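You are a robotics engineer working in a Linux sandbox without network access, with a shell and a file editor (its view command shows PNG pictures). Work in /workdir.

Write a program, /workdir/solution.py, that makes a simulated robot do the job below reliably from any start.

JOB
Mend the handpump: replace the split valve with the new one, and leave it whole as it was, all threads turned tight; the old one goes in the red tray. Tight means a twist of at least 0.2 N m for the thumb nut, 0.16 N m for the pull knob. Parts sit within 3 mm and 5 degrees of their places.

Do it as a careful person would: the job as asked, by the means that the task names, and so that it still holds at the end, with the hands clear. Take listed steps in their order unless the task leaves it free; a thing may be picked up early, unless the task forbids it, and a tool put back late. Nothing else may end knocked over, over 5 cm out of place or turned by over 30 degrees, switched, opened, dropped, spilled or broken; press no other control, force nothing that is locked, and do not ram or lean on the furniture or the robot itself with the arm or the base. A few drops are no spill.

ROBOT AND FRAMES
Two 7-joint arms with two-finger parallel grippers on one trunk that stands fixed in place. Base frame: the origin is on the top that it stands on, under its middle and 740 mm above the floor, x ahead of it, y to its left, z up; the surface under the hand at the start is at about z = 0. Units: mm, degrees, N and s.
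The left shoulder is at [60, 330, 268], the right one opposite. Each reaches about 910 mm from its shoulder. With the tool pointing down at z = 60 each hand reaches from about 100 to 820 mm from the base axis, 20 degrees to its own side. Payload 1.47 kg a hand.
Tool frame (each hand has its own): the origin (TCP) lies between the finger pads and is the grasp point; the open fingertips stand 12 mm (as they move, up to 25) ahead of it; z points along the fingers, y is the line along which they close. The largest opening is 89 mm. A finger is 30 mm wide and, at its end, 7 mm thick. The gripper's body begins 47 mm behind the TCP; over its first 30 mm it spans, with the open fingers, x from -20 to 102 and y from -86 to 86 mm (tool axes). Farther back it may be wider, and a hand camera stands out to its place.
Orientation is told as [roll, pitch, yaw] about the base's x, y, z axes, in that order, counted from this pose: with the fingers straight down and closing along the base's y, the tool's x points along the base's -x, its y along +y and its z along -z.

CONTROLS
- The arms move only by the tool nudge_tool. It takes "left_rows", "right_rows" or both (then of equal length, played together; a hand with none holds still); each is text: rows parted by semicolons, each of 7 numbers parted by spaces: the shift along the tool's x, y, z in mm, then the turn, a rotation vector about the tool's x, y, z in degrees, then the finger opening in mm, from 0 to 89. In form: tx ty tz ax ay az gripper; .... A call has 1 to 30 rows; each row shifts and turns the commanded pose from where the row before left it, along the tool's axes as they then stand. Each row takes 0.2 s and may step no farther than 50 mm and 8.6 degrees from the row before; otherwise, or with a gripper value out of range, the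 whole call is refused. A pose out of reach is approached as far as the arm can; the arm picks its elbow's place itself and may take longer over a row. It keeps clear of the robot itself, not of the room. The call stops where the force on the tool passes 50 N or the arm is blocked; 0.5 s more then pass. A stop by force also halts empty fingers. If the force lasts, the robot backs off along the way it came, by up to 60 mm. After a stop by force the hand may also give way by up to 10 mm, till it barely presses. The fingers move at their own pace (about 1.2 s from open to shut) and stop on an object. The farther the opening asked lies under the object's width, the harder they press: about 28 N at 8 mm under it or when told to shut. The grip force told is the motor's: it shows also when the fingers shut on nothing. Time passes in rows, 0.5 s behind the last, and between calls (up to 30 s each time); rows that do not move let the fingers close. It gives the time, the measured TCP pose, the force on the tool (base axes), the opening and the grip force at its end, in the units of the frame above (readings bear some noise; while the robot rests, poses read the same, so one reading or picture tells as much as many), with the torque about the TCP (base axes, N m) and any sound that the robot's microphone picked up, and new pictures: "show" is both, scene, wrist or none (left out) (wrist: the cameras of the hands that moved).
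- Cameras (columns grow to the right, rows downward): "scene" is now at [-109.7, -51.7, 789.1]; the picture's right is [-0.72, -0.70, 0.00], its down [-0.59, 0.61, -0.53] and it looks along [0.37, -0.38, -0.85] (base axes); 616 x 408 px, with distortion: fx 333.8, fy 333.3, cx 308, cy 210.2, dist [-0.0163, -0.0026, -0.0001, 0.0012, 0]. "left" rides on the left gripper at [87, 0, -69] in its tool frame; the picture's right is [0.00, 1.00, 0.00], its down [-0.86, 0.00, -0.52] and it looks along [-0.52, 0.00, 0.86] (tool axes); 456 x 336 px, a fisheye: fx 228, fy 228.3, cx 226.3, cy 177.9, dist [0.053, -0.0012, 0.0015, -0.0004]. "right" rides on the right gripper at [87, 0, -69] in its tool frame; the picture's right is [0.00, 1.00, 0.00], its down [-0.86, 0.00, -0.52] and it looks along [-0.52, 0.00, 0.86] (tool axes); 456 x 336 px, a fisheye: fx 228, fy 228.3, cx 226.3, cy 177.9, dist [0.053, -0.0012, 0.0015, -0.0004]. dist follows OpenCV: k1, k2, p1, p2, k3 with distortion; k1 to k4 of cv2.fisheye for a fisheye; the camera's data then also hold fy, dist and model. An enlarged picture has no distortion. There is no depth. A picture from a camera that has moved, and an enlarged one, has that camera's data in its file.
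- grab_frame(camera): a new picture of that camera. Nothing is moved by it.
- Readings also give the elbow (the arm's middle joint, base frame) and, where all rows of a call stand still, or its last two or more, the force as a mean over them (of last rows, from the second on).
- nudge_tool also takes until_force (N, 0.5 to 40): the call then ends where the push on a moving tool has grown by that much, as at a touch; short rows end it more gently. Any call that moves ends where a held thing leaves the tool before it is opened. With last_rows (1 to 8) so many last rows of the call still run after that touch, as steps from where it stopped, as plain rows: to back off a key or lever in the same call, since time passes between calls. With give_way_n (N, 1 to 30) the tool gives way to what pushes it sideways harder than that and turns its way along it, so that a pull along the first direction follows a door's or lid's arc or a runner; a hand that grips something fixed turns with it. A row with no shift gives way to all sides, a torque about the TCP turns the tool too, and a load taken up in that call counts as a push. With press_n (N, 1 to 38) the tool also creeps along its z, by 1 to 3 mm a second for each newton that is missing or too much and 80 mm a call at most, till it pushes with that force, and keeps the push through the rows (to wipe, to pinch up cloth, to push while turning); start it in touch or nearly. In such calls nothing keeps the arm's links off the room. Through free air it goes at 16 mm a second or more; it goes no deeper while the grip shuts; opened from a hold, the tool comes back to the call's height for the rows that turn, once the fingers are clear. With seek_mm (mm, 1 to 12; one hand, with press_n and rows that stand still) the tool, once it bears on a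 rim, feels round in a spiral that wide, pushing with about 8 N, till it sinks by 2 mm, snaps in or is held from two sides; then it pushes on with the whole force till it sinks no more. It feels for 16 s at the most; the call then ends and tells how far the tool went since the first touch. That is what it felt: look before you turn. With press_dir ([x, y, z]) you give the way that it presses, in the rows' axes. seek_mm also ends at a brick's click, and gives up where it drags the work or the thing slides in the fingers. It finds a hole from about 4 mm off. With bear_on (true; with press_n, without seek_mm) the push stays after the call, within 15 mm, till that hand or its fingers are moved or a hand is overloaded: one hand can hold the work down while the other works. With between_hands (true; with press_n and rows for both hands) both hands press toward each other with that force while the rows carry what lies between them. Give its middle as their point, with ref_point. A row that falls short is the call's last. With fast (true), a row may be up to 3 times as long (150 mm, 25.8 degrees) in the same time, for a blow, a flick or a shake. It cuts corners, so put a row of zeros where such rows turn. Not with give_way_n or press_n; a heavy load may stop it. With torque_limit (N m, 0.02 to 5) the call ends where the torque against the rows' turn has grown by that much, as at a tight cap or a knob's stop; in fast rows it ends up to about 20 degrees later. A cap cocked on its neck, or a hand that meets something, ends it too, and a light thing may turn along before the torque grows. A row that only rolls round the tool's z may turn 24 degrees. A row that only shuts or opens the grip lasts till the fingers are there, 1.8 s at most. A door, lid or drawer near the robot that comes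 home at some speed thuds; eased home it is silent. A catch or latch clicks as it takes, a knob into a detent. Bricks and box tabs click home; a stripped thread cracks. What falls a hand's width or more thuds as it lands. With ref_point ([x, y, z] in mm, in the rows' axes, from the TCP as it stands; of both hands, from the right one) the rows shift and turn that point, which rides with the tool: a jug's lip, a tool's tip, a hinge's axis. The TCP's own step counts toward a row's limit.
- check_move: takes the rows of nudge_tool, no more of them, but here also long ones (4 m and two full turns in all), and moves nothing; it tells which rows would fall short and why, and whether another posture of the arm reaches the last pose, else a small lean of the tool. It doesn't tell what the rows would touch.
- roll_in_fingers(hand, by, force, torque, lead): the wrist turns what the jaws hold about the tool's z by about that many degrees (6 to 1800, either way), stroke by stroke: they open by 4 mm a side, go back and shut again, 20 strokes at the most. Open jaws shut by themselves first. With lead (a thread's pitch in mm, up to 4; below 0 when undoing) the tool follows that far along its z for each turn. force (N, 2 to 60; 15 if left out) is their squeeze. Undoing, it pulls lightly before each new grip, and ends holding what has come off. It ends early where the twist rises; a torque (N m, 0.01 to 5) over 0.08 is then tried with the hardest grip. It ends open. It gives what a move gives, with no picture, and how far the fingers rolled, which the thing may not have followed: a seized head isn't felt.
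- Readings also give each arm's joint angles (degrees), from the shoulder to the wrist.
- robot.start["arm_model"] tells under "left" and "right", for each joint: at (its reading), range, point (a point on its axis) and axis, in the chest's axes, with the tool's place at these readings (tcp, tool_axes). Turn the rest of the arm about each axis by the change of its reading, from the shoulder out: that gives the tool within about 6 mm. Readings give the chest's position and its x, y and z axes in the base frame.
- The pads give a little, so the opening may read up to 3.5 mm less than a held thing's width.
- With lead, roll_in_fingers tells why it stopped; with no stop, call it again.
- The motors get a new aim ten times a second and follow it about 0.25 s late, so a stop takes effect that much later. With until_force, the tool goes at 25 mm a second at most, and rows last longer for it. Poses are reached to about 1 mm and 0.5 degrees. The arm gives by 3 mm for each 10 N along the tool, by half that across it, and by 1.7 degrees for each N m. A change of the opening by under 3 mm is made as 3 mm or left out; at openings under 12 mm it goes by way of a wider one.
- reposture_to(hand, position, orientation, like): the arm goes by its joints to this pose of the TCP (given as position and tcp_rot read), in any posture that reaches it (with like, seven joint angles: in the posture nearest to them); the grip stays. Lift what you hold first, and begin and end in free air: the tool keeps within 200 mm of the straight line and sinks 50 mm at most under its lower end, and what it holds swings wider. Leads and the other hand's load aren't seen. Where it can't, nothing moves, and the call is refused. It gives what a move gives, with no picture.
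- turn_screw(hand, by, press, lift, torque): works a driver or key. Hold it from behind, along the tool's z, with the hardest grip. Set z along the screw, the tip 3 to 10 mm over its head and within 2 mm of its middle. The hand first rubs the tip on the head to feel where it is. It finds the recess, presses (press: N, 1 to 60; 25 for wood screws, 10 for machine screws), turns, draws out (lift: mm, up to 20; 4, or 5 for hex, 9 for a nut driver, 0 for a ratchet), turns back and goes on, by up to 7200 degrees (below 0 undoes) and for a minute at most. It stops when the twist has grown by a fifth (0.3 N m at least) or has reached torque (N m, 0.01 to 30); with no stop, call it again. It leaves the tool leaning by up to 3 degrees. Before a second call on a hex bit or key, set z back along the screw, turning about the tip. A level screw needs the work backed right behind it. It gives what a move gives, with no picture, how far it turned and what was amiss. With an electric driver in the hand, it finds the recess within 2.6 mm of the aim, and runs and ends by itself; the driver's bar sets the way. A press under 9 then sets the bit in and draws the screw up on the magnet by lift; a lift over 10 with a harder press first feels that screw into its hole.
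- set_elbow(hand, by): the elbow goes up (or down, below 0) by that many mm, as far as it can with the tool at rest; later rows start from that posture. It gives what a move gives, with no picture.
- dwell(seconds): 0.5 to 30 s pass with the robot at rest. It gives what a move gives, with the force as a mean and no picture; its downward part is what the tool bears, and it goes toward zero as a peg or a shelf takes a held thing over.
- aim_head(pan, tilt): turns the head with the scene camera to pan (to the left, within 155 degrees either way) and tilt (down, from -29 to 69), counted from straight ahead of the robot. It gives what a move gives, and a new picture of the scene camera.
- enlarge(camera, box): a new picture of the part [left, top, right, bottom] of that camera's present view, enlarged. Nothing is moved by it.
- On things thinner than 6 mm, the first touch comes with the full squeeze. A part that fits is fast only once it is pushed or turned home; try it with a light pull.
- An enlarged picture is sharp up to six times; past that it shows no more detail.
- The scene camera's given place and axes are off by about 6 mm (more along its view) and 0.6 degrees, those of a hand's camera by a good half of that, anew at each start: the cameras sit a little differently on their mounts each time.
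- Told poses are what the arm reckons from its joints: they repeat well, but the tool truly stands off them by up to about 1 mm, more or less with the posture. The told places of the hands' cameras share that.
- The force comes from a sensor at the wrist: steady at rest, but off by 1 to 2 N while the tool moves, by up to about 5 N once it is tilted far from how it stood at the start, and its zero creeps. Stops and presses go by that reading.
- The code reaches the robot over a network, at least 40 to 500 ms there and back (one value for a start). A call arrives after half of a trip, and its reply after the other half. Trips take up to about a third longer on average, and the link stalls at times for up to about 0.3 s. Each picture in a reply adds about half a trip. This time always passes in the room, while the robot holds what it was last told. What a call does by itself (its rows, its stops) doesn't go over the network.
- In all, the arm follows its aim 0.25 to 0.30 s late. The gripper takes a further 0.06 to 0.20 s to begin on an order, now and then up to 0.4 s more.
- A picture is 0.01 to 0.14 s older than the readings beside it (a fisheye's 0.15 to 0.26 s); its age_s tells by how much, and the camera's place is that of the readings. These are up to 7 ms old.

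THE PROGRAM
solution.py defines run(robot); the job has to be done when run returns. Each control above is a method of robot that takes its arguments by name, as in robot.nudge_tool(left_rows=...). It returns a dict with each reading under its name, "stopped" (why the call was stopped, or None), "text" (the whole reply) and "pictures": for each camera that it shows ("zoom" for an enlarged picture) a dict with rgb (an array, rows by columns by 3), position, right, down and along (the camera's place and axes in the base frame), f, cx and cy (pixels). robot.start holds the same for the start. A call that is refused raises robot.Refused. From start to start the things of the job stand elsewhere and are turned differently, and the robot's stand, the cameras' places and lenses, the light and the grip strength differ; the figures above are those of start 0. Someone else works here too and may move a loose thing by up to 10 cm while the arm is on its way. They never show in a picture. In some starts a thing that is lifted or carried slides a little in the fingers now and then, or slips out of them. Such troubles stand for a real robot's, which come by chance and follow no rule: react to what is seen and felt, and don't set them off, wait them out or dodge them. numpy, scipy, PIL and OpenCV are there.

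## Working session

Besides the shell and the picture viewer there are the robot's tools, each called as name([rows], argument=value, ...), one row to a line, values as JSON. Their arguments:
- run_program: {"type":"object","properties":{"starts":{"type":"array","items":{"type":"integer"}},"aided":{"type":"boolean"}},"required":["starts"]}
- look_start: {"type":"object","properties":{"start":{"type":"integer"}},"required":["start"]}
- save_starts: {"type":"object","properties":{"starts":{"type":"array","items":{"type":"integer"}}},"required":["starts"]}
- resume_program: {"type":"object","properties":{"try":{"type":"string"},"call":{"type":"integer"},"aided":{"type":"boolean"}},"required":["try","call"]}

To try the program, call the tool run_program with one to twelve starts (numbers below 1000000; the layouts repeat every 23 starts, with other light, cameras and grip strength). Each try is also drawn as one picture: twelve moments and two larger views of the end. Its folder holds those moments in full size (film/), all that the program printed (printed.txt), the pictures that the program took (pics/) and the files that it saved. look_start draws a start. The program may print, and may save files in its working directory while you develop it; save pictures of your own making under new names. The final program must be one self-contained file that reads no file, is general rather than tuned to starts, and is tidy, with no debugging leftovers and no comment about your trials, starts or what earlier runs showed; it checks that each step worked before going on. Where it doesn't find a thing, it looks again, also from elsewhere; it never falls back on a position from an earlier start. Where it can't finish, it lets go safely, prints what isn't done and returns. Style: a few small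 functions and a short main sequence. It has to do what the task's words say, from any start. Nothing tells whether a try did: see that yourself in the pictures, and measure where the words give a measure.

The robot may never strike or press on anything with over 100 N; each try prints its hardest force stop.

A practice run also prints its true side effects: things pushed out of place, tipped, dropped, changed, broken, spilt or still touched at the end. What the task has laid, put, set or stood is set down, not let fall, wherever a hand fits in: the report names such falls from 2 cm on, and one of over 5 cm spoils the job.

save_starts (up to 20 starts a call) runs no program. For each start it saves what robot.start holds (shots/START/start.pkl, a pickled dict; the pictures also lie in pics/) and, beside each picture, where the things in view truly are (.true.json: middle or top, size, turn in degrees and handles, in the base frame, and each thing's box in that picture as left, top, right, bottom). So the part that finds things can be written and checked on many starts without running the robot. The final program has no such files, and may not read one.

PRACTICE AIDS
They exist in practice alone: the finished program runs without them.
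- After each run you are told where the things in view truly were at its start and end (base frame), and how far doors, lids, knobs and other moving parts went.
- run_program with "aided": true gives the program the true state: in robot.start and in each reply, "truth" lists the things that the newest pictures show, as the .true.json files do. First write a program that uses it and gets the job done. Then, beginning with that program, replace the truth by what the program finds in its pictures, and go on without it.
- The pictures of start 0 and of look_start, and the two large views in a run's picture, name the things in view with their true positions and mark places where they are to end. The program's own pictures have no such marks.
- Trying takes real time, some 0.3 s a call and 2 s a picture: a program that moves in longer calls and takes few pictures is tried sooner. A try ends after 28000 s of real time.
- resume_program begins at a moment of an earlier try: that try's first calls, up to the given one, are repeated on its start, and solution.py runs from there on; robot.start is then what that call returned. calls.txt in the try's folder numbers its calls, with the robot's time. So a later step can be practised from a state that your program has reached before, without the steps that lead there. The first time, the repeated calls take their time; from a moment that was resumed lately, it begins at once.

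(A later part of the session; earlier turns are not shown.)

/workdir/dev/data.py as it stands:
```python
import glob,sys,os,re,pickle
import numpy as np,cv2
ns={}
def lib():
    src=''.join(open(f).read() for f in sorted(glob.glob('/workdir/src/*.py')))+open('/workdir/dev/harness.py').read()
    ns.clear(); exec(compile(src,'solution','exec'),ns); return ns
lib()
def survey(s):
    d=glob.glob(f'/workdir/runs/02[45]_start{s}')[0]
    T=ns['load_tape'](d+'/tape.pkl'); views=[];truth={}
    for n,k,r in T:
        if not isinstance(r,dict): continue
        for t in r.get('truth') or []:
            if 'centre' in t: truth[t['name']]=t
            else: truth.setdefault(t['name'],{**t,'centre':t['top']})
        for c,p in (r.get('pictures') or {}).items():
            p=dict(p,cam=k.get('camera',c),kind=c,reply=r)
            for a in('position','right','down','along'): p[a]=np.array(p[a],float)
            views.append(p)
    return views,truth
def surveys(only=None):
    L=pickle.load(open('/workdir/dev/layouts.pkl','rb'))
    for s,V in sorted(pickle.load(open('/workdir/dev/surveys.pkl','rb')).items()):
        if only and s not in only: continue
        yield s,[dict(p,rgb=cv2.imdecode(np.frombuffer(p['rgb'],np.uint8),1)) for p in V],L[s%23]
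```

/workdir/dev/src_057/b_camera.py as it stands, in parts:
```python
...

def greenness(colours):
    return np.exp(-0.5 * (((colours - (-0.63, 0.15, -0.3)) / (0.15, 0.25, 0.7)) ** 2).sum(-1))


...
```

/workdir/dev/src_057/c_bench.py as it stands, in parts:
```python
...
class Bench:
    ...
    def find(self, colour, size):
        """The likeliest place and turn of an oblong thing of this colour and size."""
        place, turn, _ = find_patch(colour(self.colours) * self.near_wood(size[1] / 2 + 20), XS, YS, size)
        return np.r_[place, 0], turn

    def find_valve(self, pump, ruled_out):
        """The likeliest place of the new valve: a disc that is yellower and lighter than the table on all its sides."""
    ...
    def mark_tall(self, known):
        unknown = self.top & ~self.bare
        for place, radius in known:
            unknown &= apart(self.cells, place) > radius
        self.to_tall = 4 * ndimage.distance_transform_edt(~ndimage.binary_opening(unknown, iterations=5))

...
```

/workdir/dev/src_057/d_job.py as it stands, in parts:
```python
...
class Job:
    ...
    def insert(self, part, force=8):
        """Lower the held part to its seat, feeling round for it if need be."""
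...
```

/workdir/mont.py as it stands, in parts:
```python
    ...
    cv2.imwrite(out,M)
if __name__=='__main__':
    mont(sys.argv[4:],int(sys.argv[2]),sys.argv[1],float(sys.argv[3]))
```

run_program(starts=[412,413,414,415,416,417,418,419,420,421,422,431])

```text
start 412: the program ran to its end; ended at 1758 s after 866 calls; force stops 0; side effects: none; picture: runs/058_start412/film.png
truly, at the start (base frame, mm): new valve middle [4.0, -168.0, 10.0], turned -68.0 degrees; pump barrel middle [180.0, 30.0, 62.0], turned -90.0 degrees; spout head middle [158.0, 30.0, 111.0], turned -90.0 degrees; red gasket middle [180.0, 30.0, 136.0], turned -90.0 degrees; guide plate middle [180.0, 30.0, 151.0], turned -90.0 degrees; thumb nut middle [180.0, 82.0, 155.0], turned -90.0 degrees; thumb nut middle [180.0, -22.0, 155.0], turned -90.0 degrees; pull knob middle [180.0, 30.0, 197.0], turned -90.0 degrees; red tray top [194.0, -170.0, 4.0], turned -38.0 degrees; red tray middle [194.0, -170.0, 12.0], turned -38.0 degrees; leaflet middle [456.0, 271.0, 133.0], turned -76.0 degrees
truly, at the end (base frame, mm): new valve middle [180.0, 30.0, 34.0], turned -90.0 degrees; pump barrel middle [181.0, 31.0, 62.0], turned -89.0 degrees; spout head middle [159.0, 30.0, 111.0], turned -90.0 degrees; red gasket middle [181.0, 30.0, 136.0], turned -90.0 degrees; guide plate middle [181.0, 30.0, 151.0], turned -90.0 degrees; thumb nut middle [180.0, 82.0, 155.0], turned -24.0 degrees; thumb nut middle [180.0, -22.0, 155.0], turned -87.0 degrees; pull knob middle [180.0, 30.0, 197.0], turned -90.0 degrees; split valve middle [194.0, -169.0, 14.0], turned -87.0 degrees; red tray top [194.0, -170.0, 4.0], turned -38.0 degrees; end wall middle [128.0, 651.0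, 53.0], turned -90.0 degrees; feeder tub middle [6.0, 620.0, 47.0], turned 0.0 degrees; yellow front wall middle [192.0, 697.0, 53.0], turned -180.0 degrees; white long wall middle [192.0, 739.0, 53.0], turned -180.0 degrees; entrance gate middle [2.0, 760.0, 32.0], turned -90.0 degrees; queen excluder middle [108.0, 528.0, 54.0], turned 0.0 degrees
put in the new valve: the valve is held the wrong way round
put in the new valve: the arm was stopped: stopped in row 10 (right hand): the held thing left the tool; the commanded pose is now the measured one
put in the new valve: the valve is held the wrong way round
run down the second nut: the arm was stopped: stopped in row 22 (right hand): the held thing left the tool; the commanded pose is now the measured one
The pump is mended.

start 413: the program ran to its end; ended at 1380 s after 763 calls; force stops 0; side effects: none; picture: runs/058_start413/film.png
truly, at the start (base frame, mm): new valve middle [224.0, 47.0, 10.0], turned 89.0 degrees; pump barrel middle [120.0, -30.0, 62.0], turned 90.0 degrees; pump plunger middle [120.0, -30.0, 115.0], turned 90.0 degrees; spout head middle [142.0, -30.0, 111.0], turned 90.0 degrees; red gasket middle [120.0, -30.0, 136.0], turned 90.0 degrees; guide plate middle [120.0, -30.0, 151.0], turned 90.0 degrees; thumb nut middle [120.0, -82.0, 155.0], turned 90.0 degrees; thumb nut middle [120.0, 22.0, 155.0], turned 90.0 degrees; pull knob middle [120.0, -30.0, 197.0], turned 90.0 degrees; red tray top [145.0, 192.0, 4.0], turned 95.0 degrees; red tray middle [145.0, 192.0, 12.0], turned 95.0 degrees
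truly, at the end (base frame, mm): pump barrel middle [120.0, -30.0, 62.0], turned 90.0 degrees; spout head middle [141.0, -30.0, 111.0], turned 90.0 degrees; guide plate middle [119.0, -30.0, 151.0], turned 90.0 degrees; thumb nut middle [120.0, -82.0, 155.0], turned 159.0 degrees; thumb nut middle [120.0, 22.0, 155.0], turned 54.0 degrees; pull knob middle [119.0, -30.0, 197.0], turned 90.0 degrees; split valve middle [140.0, 196.0, 14.0], turned 109.0 degrees; red tray top [145.0, 192.0, 4.0], turned 95.0 degrees; end wall middle [44.0, -651.0, 53.0], turned 90.0 degrees; comb frame middle [80.0, -582.0, 60.0], turned 90.0 degrees; yellow front wall middle [108.0, -697.0, 53.0], turned 0.0 degrees; white long wall middle [108.0, -739.0, 53.0], turned 0.0 degrees; comb frame middle [80.0, -546.0, 60.0], turned 90.0 degrees; end wall middle [172.0, -651.0, 53.0], turned 90.0 degrees; comb frame middle [80.0, -510.0, 60.0], turned 90.0 degrees; comb frame middle [80.0, -474.0, 60.0], turned 90.0 degrees
The pump is mended.

start 414: the program ran to its end; ended at 1758 s after 817 calls; force stops 0; side effects: none; picture: runs/058_start414/film.png
truly, at the start (base frame, mm): new valve middle [251.0, -476.0, 10.0], turned -101.0 degrees; pump barrel middle [177.0, -205.0, 62.0], turned -45.0 degrees; pump plunger middle [177.0, -205.0, 115.0], turned -45.0 degrees; spout head middle [161.0, -220.0, 111.0], turned -45.0 degrees; red gasket middle [177.0, -205.0, 136.0], turned -45.0 degrees; guide plate middle [177.0, -205.0, 151.0], turned -45.0 degrees; thumb nut middle [140.0, -168.0, 155.0], turned -45.0 degrees; thumb nut middle [214.0, -242.0, 155.0], turned -45.0 degrees; pull knob middle [177.0, -205.0, 197.0], turned -45.0 degrees; red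 tray top [403.0, -403.0, 4.0], turned -45.0 degrees; leaflet middle [224.0, 45.0, 133.0], turned -41.0 degrees; red tray middle [403.0, -403.0, 12.0], turned -45.0 degrees
truly, at the end (base frame, mm): new valve middle [176.0, -205.0, 34.0], turned -45.0 degrees; pump barrel middle [177.0, -204.0, 62.0], turned -44.0 degrees; spout head middle [162.0, -220.0, 111.0], turned -45.0 degrees; red gasket middle [178.0, -205.0, 136.0], turned -45.0 degrees; guide plate middle [177.0, -205.0, 151.0], turned -45.0 degrees; thumb nut middle [140.0, -168.0, 155.0], turned 3.0 degrees; thumb nut middle [214.0, -242.0, 155.0], turned -72.0 degrees; pull knob middle [177.0, -205.0, 197.0], turned -46.0 degrees; split valve middle [401.0, -402.0, 14.0], turned -167.0 degrees; red tray top [403.0, -403.0, 4.0], turned -45.0 degrees; leaflet middle [224.0, 45.0, 133.0], turned -41.0 degrees
The pump is mended.

start 415: the program ran to its end; ended at 1561 s after 811 calls; force stops 0; side effects: none; picture: runs/058_start415/film.png
truly, at the start (base frame, mm): new valve middle [369.0, -388.0, 10.0], turned -61.0 degrees; pump barrel middle [247.0, -276.0, 62.0], turned -45.0 degrees; spout head middle [232.0, -291.0, 111.0], turned -45.0 degrees; red gasket middle [247.0, -276.0, 136.0], turned -45.0 degrees; guide plate middle [247.0, -276.0, 151.0], turned -45.0 degrees; thumb nut middle [211.0, -239.0, 155.0], turned -45.0 degrees; thumb nut middle [284.0, -313.0, 155.0], turned -45.0 degrees; pull knob middle [247.0, -276.0, 197.0], turned -45.0 degrees; red tray top [245.0, -476.0, 4.0], turned -92.0 degrees; leaflet middle [286.0, -74.0, 133.0], turned -45.0 degrees; red tray middle [245.0, -476.0, 12.0], turned -92.0 degrees
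truly, at the end (base frame, mm): new valve middle [248.0, -276.0, 34.0], turned -46.0 degrees; pump barrel middle [248.0, -275.0, 62.0], turned -44.0 degrees; spout head middle [233.0, -291.0, 111.0], turned -45.0 degrees; red gasket middle [248.0, -275.0, 136.0], turned -45.0 degrees; guide plate middle [248.0, -275.0, 151.0], turned -45.0 degrees; thumb nut middle [211.0, -239.0, 155.0], turned 27.0 degrees; thumb nut middle [284.0, -313.0, 155.0], turned -41.0 degrees; pull knob middle [248.0, -276.0, 197.0], turned -45.0 degrees; split valve middle [245.0, -476.0, 14.0], turned -7.0 degrees; red tray top [245.0, -476.0, 4.0], turned -92.0 degrees; leaflet middle [286.0, -74.0, 133.0], turned -45.0 degrees
lift out the barrel: the arm was stopped: stopped in row 5 (right hand): the held thing left the tool; the commanded pose is now the measured one
The pump is mended.

start 416: the program ran to its end; ended at 1544 s after 784 calls; force stops 0; side effects: none; picture: runs/058_start416/film.png
truly, at the start (base frame, mm): new valve middle [230.0, -87.0, 10.0], turned 90.0 degrees; pump barrel middle [180.0, 30.0, 62.0], turned -90.0 degrees; spout head middle [158.0, 30.0, 111.0], turned -90.0 degrees; red gasket middle [180.0, 30.0, 136.0], turned -90.0 degrees; guide plate middle [180.0, 30.0, 151.0], turned -90.0 degrees; thumb nut middle [180.0, 82.0, 155.0], turned -90.0 degrees; thumb nut middle [180.0, -22.0, 155.0], turned -90.0 degrees; pull knob middle [180.0, 30.0, 197.0], turned -90.0 degrees; red tray top [111.0, -170.0, 4.0], turned -10.0 degrees; leaflet middle [445.0, 280.0, 133.0], turned -83.0 degrees
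truly, at the end (base frame, mm): new valve middle [180.0, 30.0, 34.0], turned -89.0 degrees; pump barrel middle [180.0, 30.0, 62.0], turned -90.0 degrees; spout head middle [159.0, 30.0, 111.0], turned -90.0 degrees; red gasket middle [181.0, 30.0, 136.0], turned -90.0 degrees; guide plate middle [181.0, 30.0, 151.0], turned -90.0 degrees; thumb nut middle [180.0, 82.0, 155.0], turned -30.0 degrees; thumb nut middle [180.0, -22.0, 155.0], turned -110.0 degrees; pull knob middle [181.0, 30.0, 197.0], turned -90.0 degrees; split valve middle [111.0, -174.0, 14.0], turned -49.0 degrees; red tray top [111.0, -170.0, 4.0], turned -10.0 degrees; end wall middle [128.0, 651.0, 53.0], turned -90.0 degrees; feeder tub middle [6.0, 620.0, 47.0], turned 0.0 degrees; yellow front wall middle [192.0, 697.0, 53.0], turned -180.0 degrees; white long wall middle [192.0, 739.0, 53.0], turned -180.0 degrees; entrance gate middle [2.0, 760.0, 32.0], turned -90.0 degrees; queen excluder middle [108.0, 528.0, 54.0], turned 0.0 degrees
The pump is mended.

start 417: the program ran to its end; ended at 1457 s after 767 calls; force stops 0; side effects: none; picture: runs/058_start417/film.png
truly, at the start (base frame, mm): new valve middle [450.0, 71.0, 10.0], turned -32.0 degrees; pump barrel middle [134.0, -35.0, 62.0], turned 45.0 degrees; spout head middle [150.0, -51.0, 111.0], turned 45.0 degrees; red gasket middle [134.0, -35.0, 136.0], turned 45.0 degrees; guide plate middle [134.0, -35.0, 151.0], turned 45.0 degrees; thumb nut middle [98.0, -72.0, 155.0], turned 45.0 degrees; thumb nut middle [171.0, 1.0, 155.0], turned 45.0 degrees; pull knob middle [134.0, -35.0, 197.0], turned 45.0 degrees; red tray top [308.0, 83.0, 4.0], turned -45.0 degrees; red tray middle [308.0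, 83.0, 12.0], turned -45.0 degrees
truly, at the end (base frame, mm): new valve middle [134.0, -35.0, 33.0], turned 45.0 degrees; pump barrel middle [134.0, -36.0, 62.0], turned 41.0 degrees; spout head middle [149.0, -50.0, 111.0], turned 45.0 degrees; guide plate middle [134.0, -35.0, 151.0], turned 45.0 degrees; thumb nut middle [98.0, -72.0, 155.0], turned 75.0 degrees; thumb nut middle [171.0, 1.0, 155.0], turned 42.0 degrees; pull knob middle [134.0, -35.0, 197.0], turned 45.0 degrees; split valve middle [310.0, 84.0, 14.0], turned 7.0 degrees; red tray top [308.0, 84.0, 4.0], turned -45.0 degrees
The pump is mended.

start 418: the program ran to its end; ended at 1612 s after 862 calls; force stops 0; side effects: none; picture: runs/058_start418/film.png
truly, at the start (base frame, mm): new valve middle [212.0, -429.0, 10.0], turned -165.0 degrees; pump barrel middle [247.0, -276.0, 62.0], turned -45.0 degrees; spout head middle [232.0, -291.0, 111.0], turned -45.0 degrees; red gasket middle [247.0, -276.0, 136.0], turned -45.0 degrees; guide plate middle [247.0, -276.0, 151.0], turned -45.0 degrees; thumb nut middle [211.0, -239.0, 155.0], turned -45.0 degrees; thumb nut middle [284.0, -313.0, 155.0], turned -45.0 degrees; pull knob middle [247.0, -276.0, 197.0], turned -45.0 degrees; red tray top [397.0, -409.0, 4.0], turned 180.0 degrees; leaflet middle [296.0, -47.0, 133.0], turned -42.0 degrees
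truly, at the end (base frame, mm): new valve middle [248.0, -275.0, 34.0], turned -44.0 degrees; pump barrel middle [248.0, -276.0, 62.0], turned -44.0 degrees; spout head middle [232.0, -291.0, 111.0], turned -45.0 degrees; red gasket middle [248.0, -275.0, 136.0], turned -45.0 degrees; guide plate middle [248.0, -275.0, 151.0], turned -45.0 degrees; thumb nut middle [211.0, -239.0, 155.0], turned 26.0 degrees; thumb nut middle [284.0, -313.0, 155.0], turned -46.0 degrees; pull knob middle [247.0, -275.0, 197.0], turned -45.0 degrees; split valve middle [396.0, -409.0, 14.0], turned -12.0 degrees; red tray top [397.0, -409.0, 4.0], turned 180.0 degrees; leaflet middle [296.0, -47.0, 133.0], turned -42.0 degrees
put in the new valve: the valve is held the wrong way round
The pump is mended.

start 419: the program ran to its end; ended at 783 s after 983 calls; force stops 0; side effects: none; picture: runs/058_start419/film.png
truly, at the start (base frame, mm): new valve middle [278.0, -328.0, 10.0], turned -148.0 degrees; pump barrel middle [177.0, -205.0, 62.0], turned -45.0 degrees; spout head middle [161.0, -220.0, 111.0], turned -45.0 degrees; red gasket middle [177.0, -205.0, 136.0], turned -45.0 degrees; guide plate middle [177.0, -205.0, 151.0], turned -45.0 degrees; thumb nut middle [140.0, -168.0, 155.0], turned -45.0 degrees; thumb nut middle [214.0, -242.0, 155.0], turned -45.0 degrees; pull knob middle [177.0, -205.0, 197.0], turned -45.0 degrees; red tray top [248.0, -537.0, 4.0], turned 123.0 degrees; leaflet middle [230.0, 43.0, 133.0], turned -36.0 degrees; red tray middle [248.0, -537.0, 12.0], turned 123.0 degrees
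truly, at the end (base frame, mm): new valve middle [278.0, -328.0, 10.0], turned -148.0 degrees; pump barrel middle [385.0, -8.0, 34.0], turned -87.0 degrees; pump plunger middle [363.0, -149.0, 72.0], turned -45.0 degrees; spout head middle [348.0, -164.0, 23.0], turned -45.0 degrees; red gasket middle [363.0, -149.0, 48.0], turned -45.0 degrees; guide plate middle [363.0, -149.0, 62.0], turned -45.0 degrees; thumb nut middle [542.0, -211.0, 8.0], turned -172.0 degrees; thumb nut middle [458.0, -247.0, 8.0], turned 6.0 degrees; pull knob middle [362.0, -150.0, 154.0], turned -45.0 degrees; split valve middle [480.0, -309.0, 10.0], turned -118.0 degrees; red tray top [248.0, -537.0, 4.0], turned 123.0 degrees
take off the second nut: something is in the hand's way
take off the second nut: something is in the hand's way
put the split valve in the tray: the arm cannot reach the place
put the split valve in the tray: the arm cannot reach the place
put the split valve in the tray: the arm cannot reach the place
put the split valve in the tray: the arm cannot reach the place
put the split valve in the tray: the arm cannot reach the place
put the split valve in the tray: the arm cannot reach the place
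put the split valve in the tray: the arm cannot reach the place
put the split valve in the tray: the arm cannot reach the place
clear the hand: the split valve does not touch down
clear the hand: the split valve does not touch down
Not done: put the split valve in the tray; put in the new valve; put back the barrel; put back the head; run down the second nut; run down the first nut; make the first nut snug; tighten the second nut; tighten the first nut; try the second nut again

start 420: the program ran to its end; ended at 1688 s after 792 calls; force stops 0; side effects: none; picture: runs/058_start420/film.png
truly, at the start (base frame, mm): new valve middle [434.0, 7.0, 10.0], turned 126.0 degrees; pump barrel middle [64.0, -106.0, 62.0], turned 45.0 degrees; spout head middle [79.0, -121.0, 111.0], turned 45.0 degrees; red gasket middle [64.0, -106.0, 136.0], turned 45.0 degrees; guide plate middle [64.0, -106.0, 151.0], turned 45.0 degrees; thumb nut middle [27.0, -143.0, 155.0], turned 45.0 degrees; thumb nut middle [100.0, -69.0, 155.0], turned 45.0 degrees; pull knob middle [64.0, -106.0, 197.0], turned 45.0 degrees; red tray top [238.0, 29.0, 4.0], turned 118.0 degrees; red tray middle [238.0, 29.0, 12.0], turned 118.0 degrees
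truly, at the end (base frame, mm): new valve middle [64.0, -106.0, 33.0], turned 43.0 degrees; pump barrel middle [64.0, -105.0, 62.0], turned 45.0 degrees; spout head middle [79.0, -121.0, 111.0], turned 45.0 degrees; guide plate middle [63.0, -106.0, 151.0], turned 45.0 degrees; thumb nut middle [27.0, -143.0, 155.0], turned 81.0 degrees; thumb nut middle [100.0, -69.0, 155.0], turned 35.0 degrees; pull knob middle [64.0, -105.0, 197.0], turned 45.0 degrees; split valve middle [238.0, 29.0, 14.0], turned 47.0 degrees; red tray top [238.0, 29.0, 4.0], turned 118.0 degrees
The pump is mended.

start 421: the program ran to its end; ended at 1635 s after 829 calls; force stops 0; side effects: none; picture: runs/058_start421/film.png
truly, at the start (base frame, mm): new valve middle [367.0, -513.0, 10.0], turned -99.0 degrees; pump barrel middle [177.0, -205.0, 62.0], turned -45.0 degrees; pump plunger middle [177.0, -205.0, 115.0], turned -45.0 degrees; spout head middle [161.0, -220.0, 111.0], turned -45.0 degrees; red gasket middle [177.0, -205.0, 136.0], turned -45.0 degrees; guide plate middle [177.0, -205.0, 151.0], turned -45.0 degrees; thumb nut middle [140.0, -168.0, 155.0], turned -45.0 degrees; thumb nut middle [214.0, -242.0, 155.0], turned -45.0 degrees; pull knob middle [177.0, -205.0, 197.0], turned -45.0 degrees; red tray top [295.0, -370.0, 4.0], turned -139.0 degrees; red tray middle [295.0, -370.0, 12.0], turned -139.0 degrees; leaflet middle [219.0, 40.0, 133.0], turned -43.0 degrees
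truly, at the end (base frame, mm): new valve middle [178.0, -205.0, 34.0], turned -45.0 degrees; pump barrel middle [178.0, -204.0, 62.0], turned -45.0 degrees; spout head middle [161.0, -220.0, 111.0], turned -45.0 degrees; red gasket middle [177.0, -204.0, 136.0], turned -45.0 degrees; guide plate middle [177.0, -204.0, 151.0], turned -45.0 degrees; thumb nut middle [140.0, -168.0, 155.0], turned -20.0 degrees; thumb nut middle [214.0, -242.0, 155.0], turned -10.0 degrees; pull knob middle [177.0, -204.0, 197.0], turned -45.0 degrees; split valve middle [296.0, -371.0, 14.0], turned -147.0 degrees; red tray top [295.0, -370.0, 4.0], turned -139.0 degrees; leaflet middle [219.0, 40.0, 133.0], turned -43.0 degrees
run down the second nut: the fingers missed the second thumb nut
The pump is mended.

start 422: the program ran to its end; ended at 1586 s after 859 calls; force stops 0; side effects: none; picture: runs/058_start422/film.png
truly, at the start (base frame, mm): new valve middle [243.0, -522.0, 10.0], turned -153.0 degrees; pump barrel middle [247.0, -276.0, 62.0], turned -45.0 degrees; spout head middle [232.0, -291.0, 111.0], turned -45.0 degrees; red gasket middle [247.0, -276.0, 136.0], turned -45.0 degrees; guide plate middle [247.0, -276.0, 151.0], turned -45.0 degrees; thumb nut middle [211.0, -239.0, 155.0], turned -45.0 degrees; thumb nut middle [284.0, -313.0, 155.0], turned -45.0 degrees; pull knob middle [247.0, -276.0, 197.0], turned -45.0 degrees; red tray top [377.0, -441.0, 4.0], turned -143.0 degrees; leaflet middle [287.0, -42.0, 133.0], turned -41.0 degrees
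truly, at the end (base frame, mm): new valve middle [248.0, -276.0, 33.0], turned -44.0 degrees; pump barrel middle [247.0, -276.0, 62.0], turned -45.0 degrees; spout head middle [233.0, -291.0, 111.0], turned -45.0 degrees; red gasket middle [248.0, -275.0, 136.0], turned -45.0 degrees; guide plate middle [248.0, -275.0, 151.0], turned -45.0 degrees; thumb nut middle [211.0, -239.0, 155.0], turned 20.0 degrees; thumb nut middle [284.0, -313.0, 155.0], turned -62.0 degrees; pull knob middle [248.0, -276.0, 197.0], turned -45.0 degrees; split valve middle [376.0, -439.0, 14.0], turned -52.0 degrees; red tray top [377.0, -441.0, 4.0], turned -143.0 degrees; leaflet middle [287.0, -42.0, 133.0], turned -41.0 degrees
run down the second nut: the fingers missed the second thumb nut
The pump is mended.

start 431: the program ran to its end; ended at 1050 s after 899 calls; force stops 0; side effects: none; picture: runs/058_start431/film.png
truly, at the start (base frame, mm): new valve middle [180.0, -224.0, 10.0], turned -152.0 degrees; pump barrel middle [64.0, -177.0, 62.0], turned 45.0 degrees; spout head middle [79.0, -192.0, 111.0], turned 45.0 degrees; guide plate middle [64.0, -177.0, 151.0], turned 45.0 degrees; thumb nut middle [27.0, -214.0, 155.0], turned 45.0 degrees; thumb nut middle [100.0, -140.0, 155.0], turned 45.0 degrees; pull knob middle [64.0, -177.0, 197.0], turned 45.0 degrees; red tray top [185.0, -52.0, 4.0], turned 148.0 degrees; red tray middle [185.0, -52.0, 12.0], turned 148.0 degrees
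truly, at the end (base frame, mm): new valve middle [155.0, -294.0, 10.0], turned -150.0 degrees; pump barrel middle [359.0, 29.0, 34.0], turned 57.0 degrees; pump plunger middle [358.0, -111.0, 72.0], turned 45.0 degrees; spout head middle [373.0, -127.0, 23.0], turned 45.0 degrees; red gasket middle [357.0, -111.0, 48.0], turned 45.0 degrees; guide plate middle [358.0, -112.0, 62.0], turned 45.0 degrees; thumb nut middle [276.0, -224.0, 8.0], turned -23.0 degrees; thumb nut middle [289.0, 52.0, 8.0], turned 82.0 degrees; pull knob middle [359.0, -112.0, 154.0], turned 45.0 degrees; split valve middle [185.0, -52.0, 14.0], turned 7.0 degrees; red tray top [185.0, -52.0, 4.0], turned 148.0 degrees
put in the new valve: the fingers missed the new valve
put in the new valve: the arm cannot reach the place
put in the new valve: the arm cannot reach the place
put in the new valve: the arm cannot reach the place
put in the new valve: the arm cannot reach the place
put in the new valve: the arm cannot reach the place
put in the new valve: the arm cannot reach the place
put in the new valve: the arm cannot reach the place
Not done: put in the new valve; put back the barrel; put back the head; run down the second nut; run down the first nut; make the first nut snug; tighten the second nut; tighten the first nut; try the second nut again
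```

View /workdir/runs/058_start419/film.png

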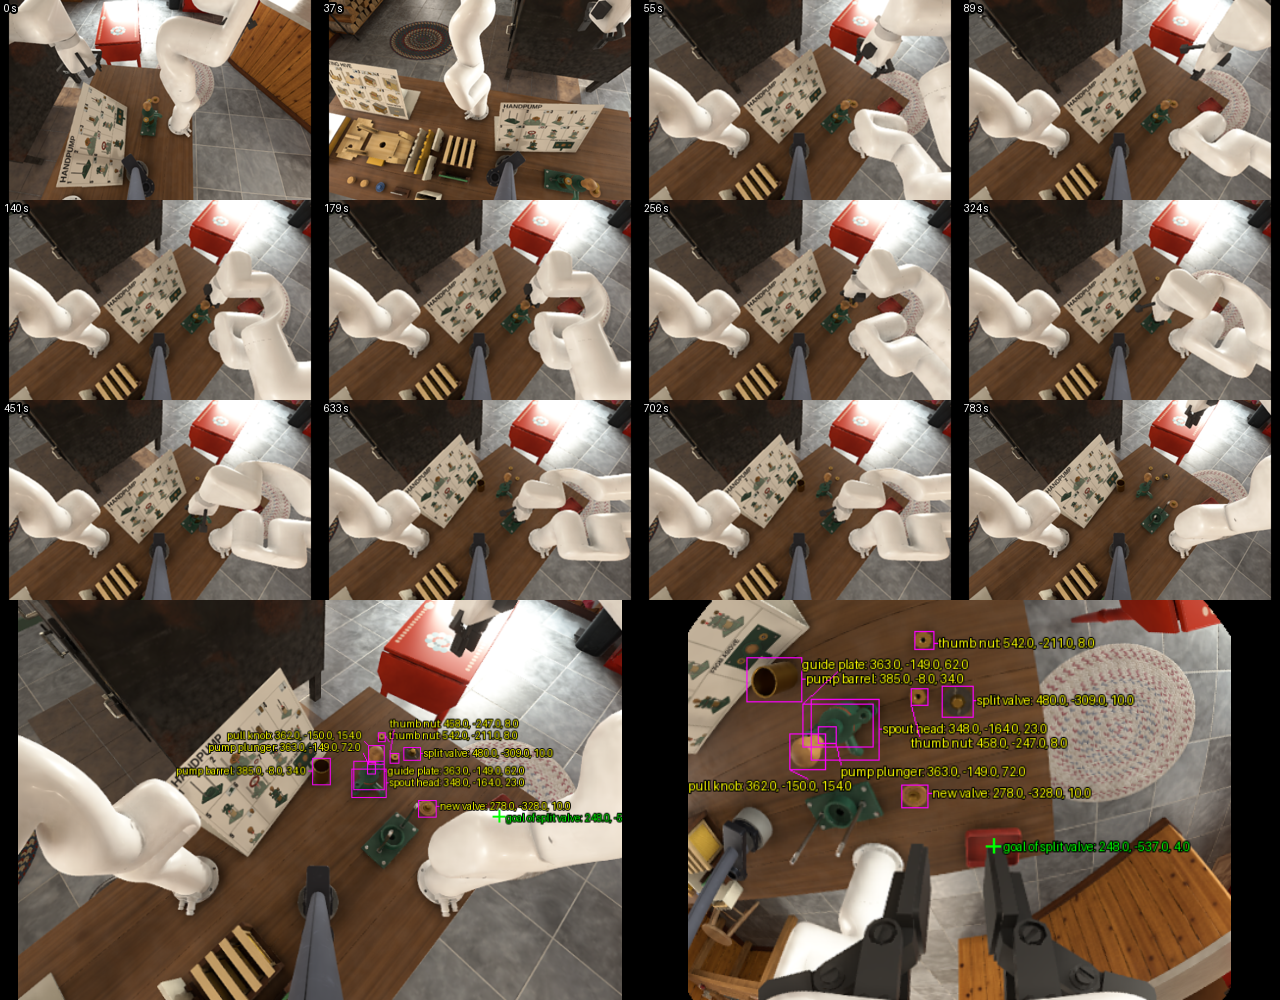

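View /workdir/runs/058_start431/film.png

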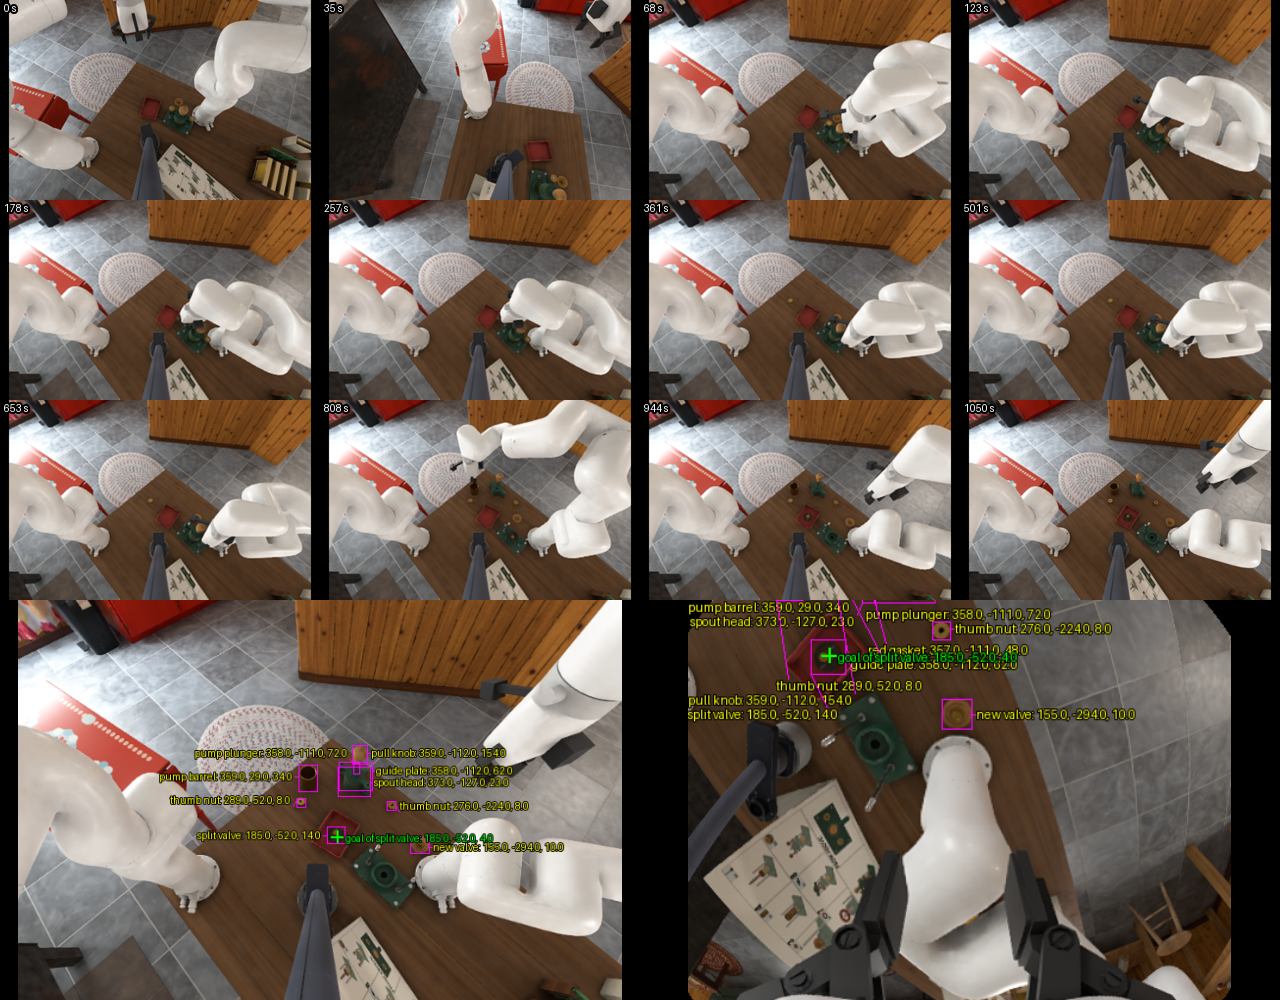

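```bash
cd /workdir; awk '{k=$4; if(k!=p){ if(p!="")printf "%s x%d (#%s %ss) | ",p,n,a,t; n=0;a=$1;t=$2}; p=k; n++} END{print p,n}' runs/058_start419/calls.txt | fold -w 220 | head -40; ls runs/058_start419/pics | grep png | tr '\n' ' '
```

```text
nudge_tool x4 (#1 1.4s) | set_elbow x1 (#5 13.8s) | grab_frame x1 (#6 13.9s) | nudge_tool x1 (#7 16.0s) | set_elbow x1 (#8 17.0s) | grab_frame x1 (#9 17.1s) | nudge_tool x1 (#10 20.6s) | set_elbow x1 (#11 22.6s) | grab_f
rame x1 (#12 22.7s) | nudge_tool x1 (#13 25.2s) | grab_frame x1 (#14 25.3s) | nudge_tool x1 (#15 27.7s) | grab_frame x1 (#16 27.8s) | nudge_tool x1 (#17 30.3s) | grab_frame x1 (#18 30.4s) | nudge_tool x1 (#19 33.1s) | se
t_elbow x1 (#20 34.3s) | grab_frame x1 (#21 34.5s) | aim_head x3 (#22 36.8s) | nudge_tool x1 (#25 46.5s) | set_elbow x1 (#26 48.3s) | check_move x2 (#27 48.5s) | nudge_tool x3 (#29 55.3s) | grab_frame x1 (#32 61.4s) | en
large x1 (#33 61.6s) | check_move x2 (#34 61.8s) | nudge_tool x1 (#36 65.8s) | grab_frame x1 (#37 65.9s) | enlarge x1 (#38 66.1s) | check_move x2 (#39 66.3s) | nudge_tool x1 (#41 70.3s) | grab_frame x1 (#42 70.5s) | enla
rge x1 (#43 70.7s) | check_move x23 (#44 71.0s) | nudge_tool x2 (#67 78.0s) | grab_frame x1 (#69 82.0s) | enlarge x1 (#70 82.2s) | check_move x1 (#71 82.4s) | nudge_tool x4 (#72 83.4s) | check_move x1 (#76 89.0s) | nudge
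_tool x74 (#77 93.0s) | check_move x2 (#151 259.7s) | nudge_tool x10 (#153 263.7s) | check_move x1 (#163 288.1s) | nudge_tool x69 (#164 294.2s) | check_move x2 (#233 453.5s) | nudge_tool x3 (#235 458.5s) | check_move x2 
(#238 464.3s) | nudge_tool x3 (#240 466.5s) | check_move x2 (#243 469.1s) | nudge_tool x13 (#245 474.6s) | check_move x1 (#258 504.6s) | nudge_tool x12 (#259 509.5s) | check_move x2 (#271 529.2s) | nudge_tool x11 (#273 5
31.9s) | check_move x1 (#284 555.8s) | nudge_tool x1 (#285 558.7s) | reposture_to x1 (#286 559.9s) | nudge_tool x6 (#287 566.2s) | check_move x2 (#293 574.3s) | nudge_tool x1 (#295 576.5s) | set_elbow x1 (#296 577.6s) | 
nudge_tool x10 (#297 580.7s) | check_move x1 (#307 603.2s) | nudge_tool x7 (#308 606.9s) | check_move x642 (#315 620.5s) | nudge_tool x1 (#957 709.2s) | set_elbow x1 (#958 710.6s) | nudge_tool x2 (#959 717.2s) | set_elbo
w x1 (#961 719.5s) | nudge_tool x3 (#962 731.4s) | check_move x2 (#965 737.4s) | nudge_tool x1 (#967 738.9s) | set_elbow x1 (#968 739.9s) | nudge_tool x1 (#969 741.8s) | set_elbow x1 (#970 742.9s) | nudge_tool x2 (#971 7
44.9s) | check_move x2 (#973 749.8s) | nudge_tool x1 (#975 753.2s) | set_elbow x1 (#976 754.1s) | nudge_tool 7
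000_left.png 000_right.png 000_scene.png 008_left.png 011_left.png 015_right.png 017_right.png 020_right.png 022_right.png 026_right.png 027_scene.png 028_scene.png 029_scene.png 040_right.png 041_zoom.png 045_right.png 046_zoom.png 051_right.png 052_zoom.png 080_right.png 081_zoom.png 
```

```bash
cd /workdir; cat runs/058_start419/pics/008_left.json | head -c 700; echo; cat > dev/s419.py <<'E'
import sys,json,glob,os; sys.path.insert(0,'/workdir/dev')
from data import *
def views_of(d,n=10):
    fs=sorted([f for f in glob.glob(f'/workdir/runs/{d}/pics/*.png') if not os.path.basename(f).startswith('000') and 'zoom' not in f],key=lambda f:int(os.path.basename(f).split('_')[0]))[:n]
    V=[]
    for f in fs:
        j=json.load(open(f[:-4]+'.json')); j['rgb']=cv2.imread(f)[...,::-1].copy(); V.append(j)
    return V
def draw(b,marks=()):
    c=b.colours; rgb=np.dstack([c[...,0]+0.35,0*c[...,0],c[...,1]-0.4]); rgb=rgb-rgb.mean(-1,keepdims=True)+c[...,2:]
    im=np.clip(90*np.exp(rgb),0,255).astype(np.uint8)[...,::-1].copy()
    m=np.dstack([b.top*80+b.bare*100]*3).astype(np.uint8)
    if hasattr(b,'to_tall'): m[b.to_tall==0]=(0,0,255)
    out=[]
    for x in (im,m):
        x=cv2.resize(x,None,fx=2,fy=2,interpolation=cv2.INTER_NEAREST)
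        for p,col in marks: cv2.circle(x,(int((p[1]+800)/2),int((p[0]+300)/2)),10,col,2)
        out.append(x[::-1,::-1])
    return np.vstack(out)
if __name__=='__main__':
    V=views_of(sys.argv[1]); T=[ns['tinted'](v) for v in V]; b=ns['Bench'](T)
    p=b.find(ns['greenness'],(165,88)); t=b.find(ns['redness'],ns['TRAY']); print(p,t)
    posts=[(0,0),(60,330),(60,-330)]
    v=b.find_valve(p[0],[(x,65) for x in (p[0],*posts)]); print(v)
    b.mark_tall(zip((p[0],t[0],v,*posts),(110,90,45,100,100,100)))
    cv2.imwrite('/workdir/view/map.png',draw(b,[(p[0],(0,255,0)),(t[0],(255,0,255)),(v,(0,255,255))]))
    ims=[cv2.resize(x['rgb'][...,::-1],(380,280)) for x in V]+[np.zeros((280,380,3),np.uint8)]*2
    cv2.imwrite('/workdir/view/views.png',np.vstack([np.hstack(ims[i:i+4]) for i in (0,4,8)]))
E
python3 dev/s419.py 058_start419
```

```text
{"position": [384.8, -59.7, 498.1], "right": [-0.7655, -0.6434, -0.0022], "down": [-0.5518, 0.6547, 0.5166], "along": [-0.331, 0.3967, -0.8562], "f": 228.0, "cx": 226.3, "cy": 177.9, "fy": 228.3, "dist": [0.053, -0.0012, 0.0015, -0.0004], "model": "fisheye", "age_s": 0.191}
(array([ 178.25737136, -204.35423548,    0.        ]), 135) (array([ 738.59701316, -382.83928372,    0.        ]), 135)
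[ 277.97118418 -324.36725665    0.        ]
```

View /workdir/view/map.png

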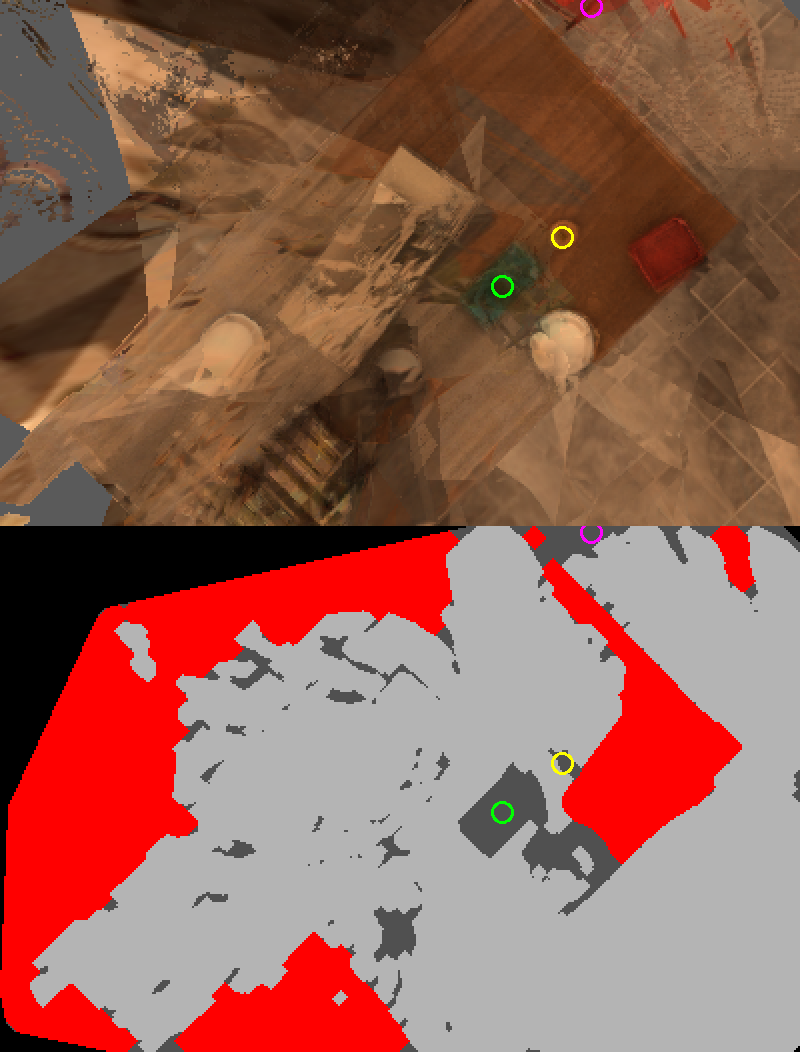

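View /workdir/view/views.png

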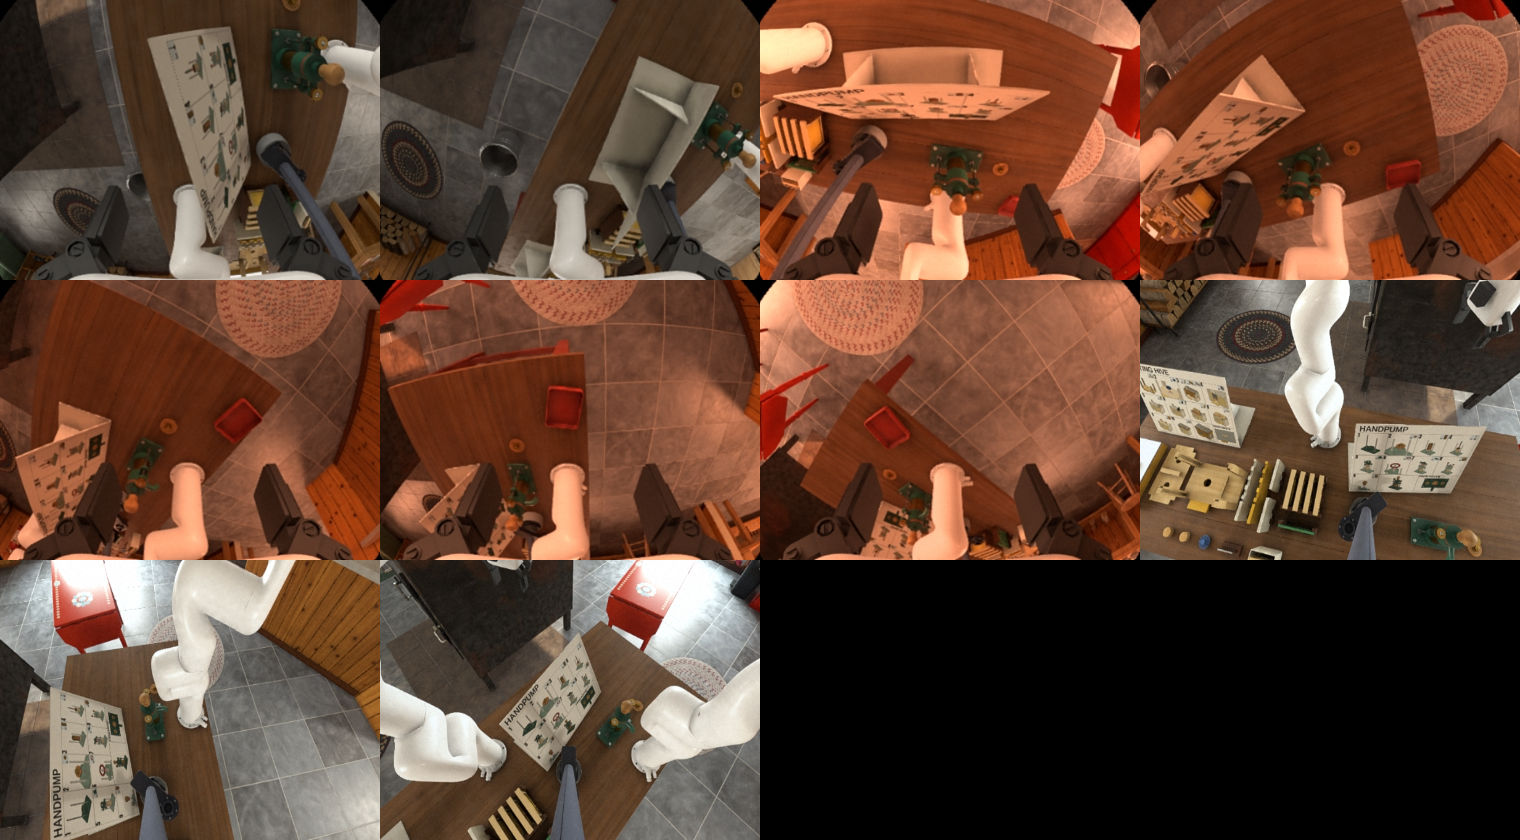

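```bash
cd /workdir; nproc; ls runs | sed 's/_start.*//' | uniq -c | tail -28 | tr '\n' ' '; ls shots | wc -l; cat > dev/cast0.py <<'E'
import sys,json,glob,os,pickle; sys.path.insert(0,'/workdir/dev')
from data import *
from multiprocessing import Pool
def files(d):
    fs=[f for f in glob.glob(d+'/pics/*.png') if not os.path.basename(f).startswith('000')]
    return sorted(fs,key=lambda f:int(os.path.basename(f).split('_')[0]))
def load(f):
    j=json.load(open(f[:-4]+'.json')); j['rgb']=cv2.imread(f)[...,::-1].copy(); j['cam']=f.split('_')[-1][:-4]; j['file']=f
    for a in('position','right','down','along'): j[a]=np.array(j[a],float)
    return j
def one(d):
    fs=files(d)[:10]
    if [f.split('_')[-1][:-4] for f in fs]!=['left']*2+['right']*5+['scene']*3: return None
    try: V=[load(f) for f in fs]
    except Exception as e: return None
    b=ns['Bench']([ns['tinted'](v) for v in V])
    return d,b.bare
if __name__=='__main__':
    ds=sorted(d for d in glob.glob('/workdir/runs/0[2-5]*_start*') if int(os.path.basename(d)[:3])>=26)
    seen={}; 
    with Pool(4) as p: R=[r for r in p.map(one,ds) if r]
    for d,b in R: seen[int(d.split('start')[1])]=(d,b)
    print(len(R),len(seen))
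    pickle.dump(seen,open('/workdir/dev/bares.pkl','wb'))
E
time python3 dev/cast0.py
```

```text
2
      1 031       1 032       1 033       1 034       1 035       1 036      12 037      12 038      12 039       1 040      12 041       1 042      12 043       1 044       1 045       1 046      12 047       1 048      12 049      12 050       1 051       6 052       6 053       1 054       1 055       1 056      12 057      12 058 26
147 131
real	0m35.630s
user	1m4.865s
sys	0m2.382s
```

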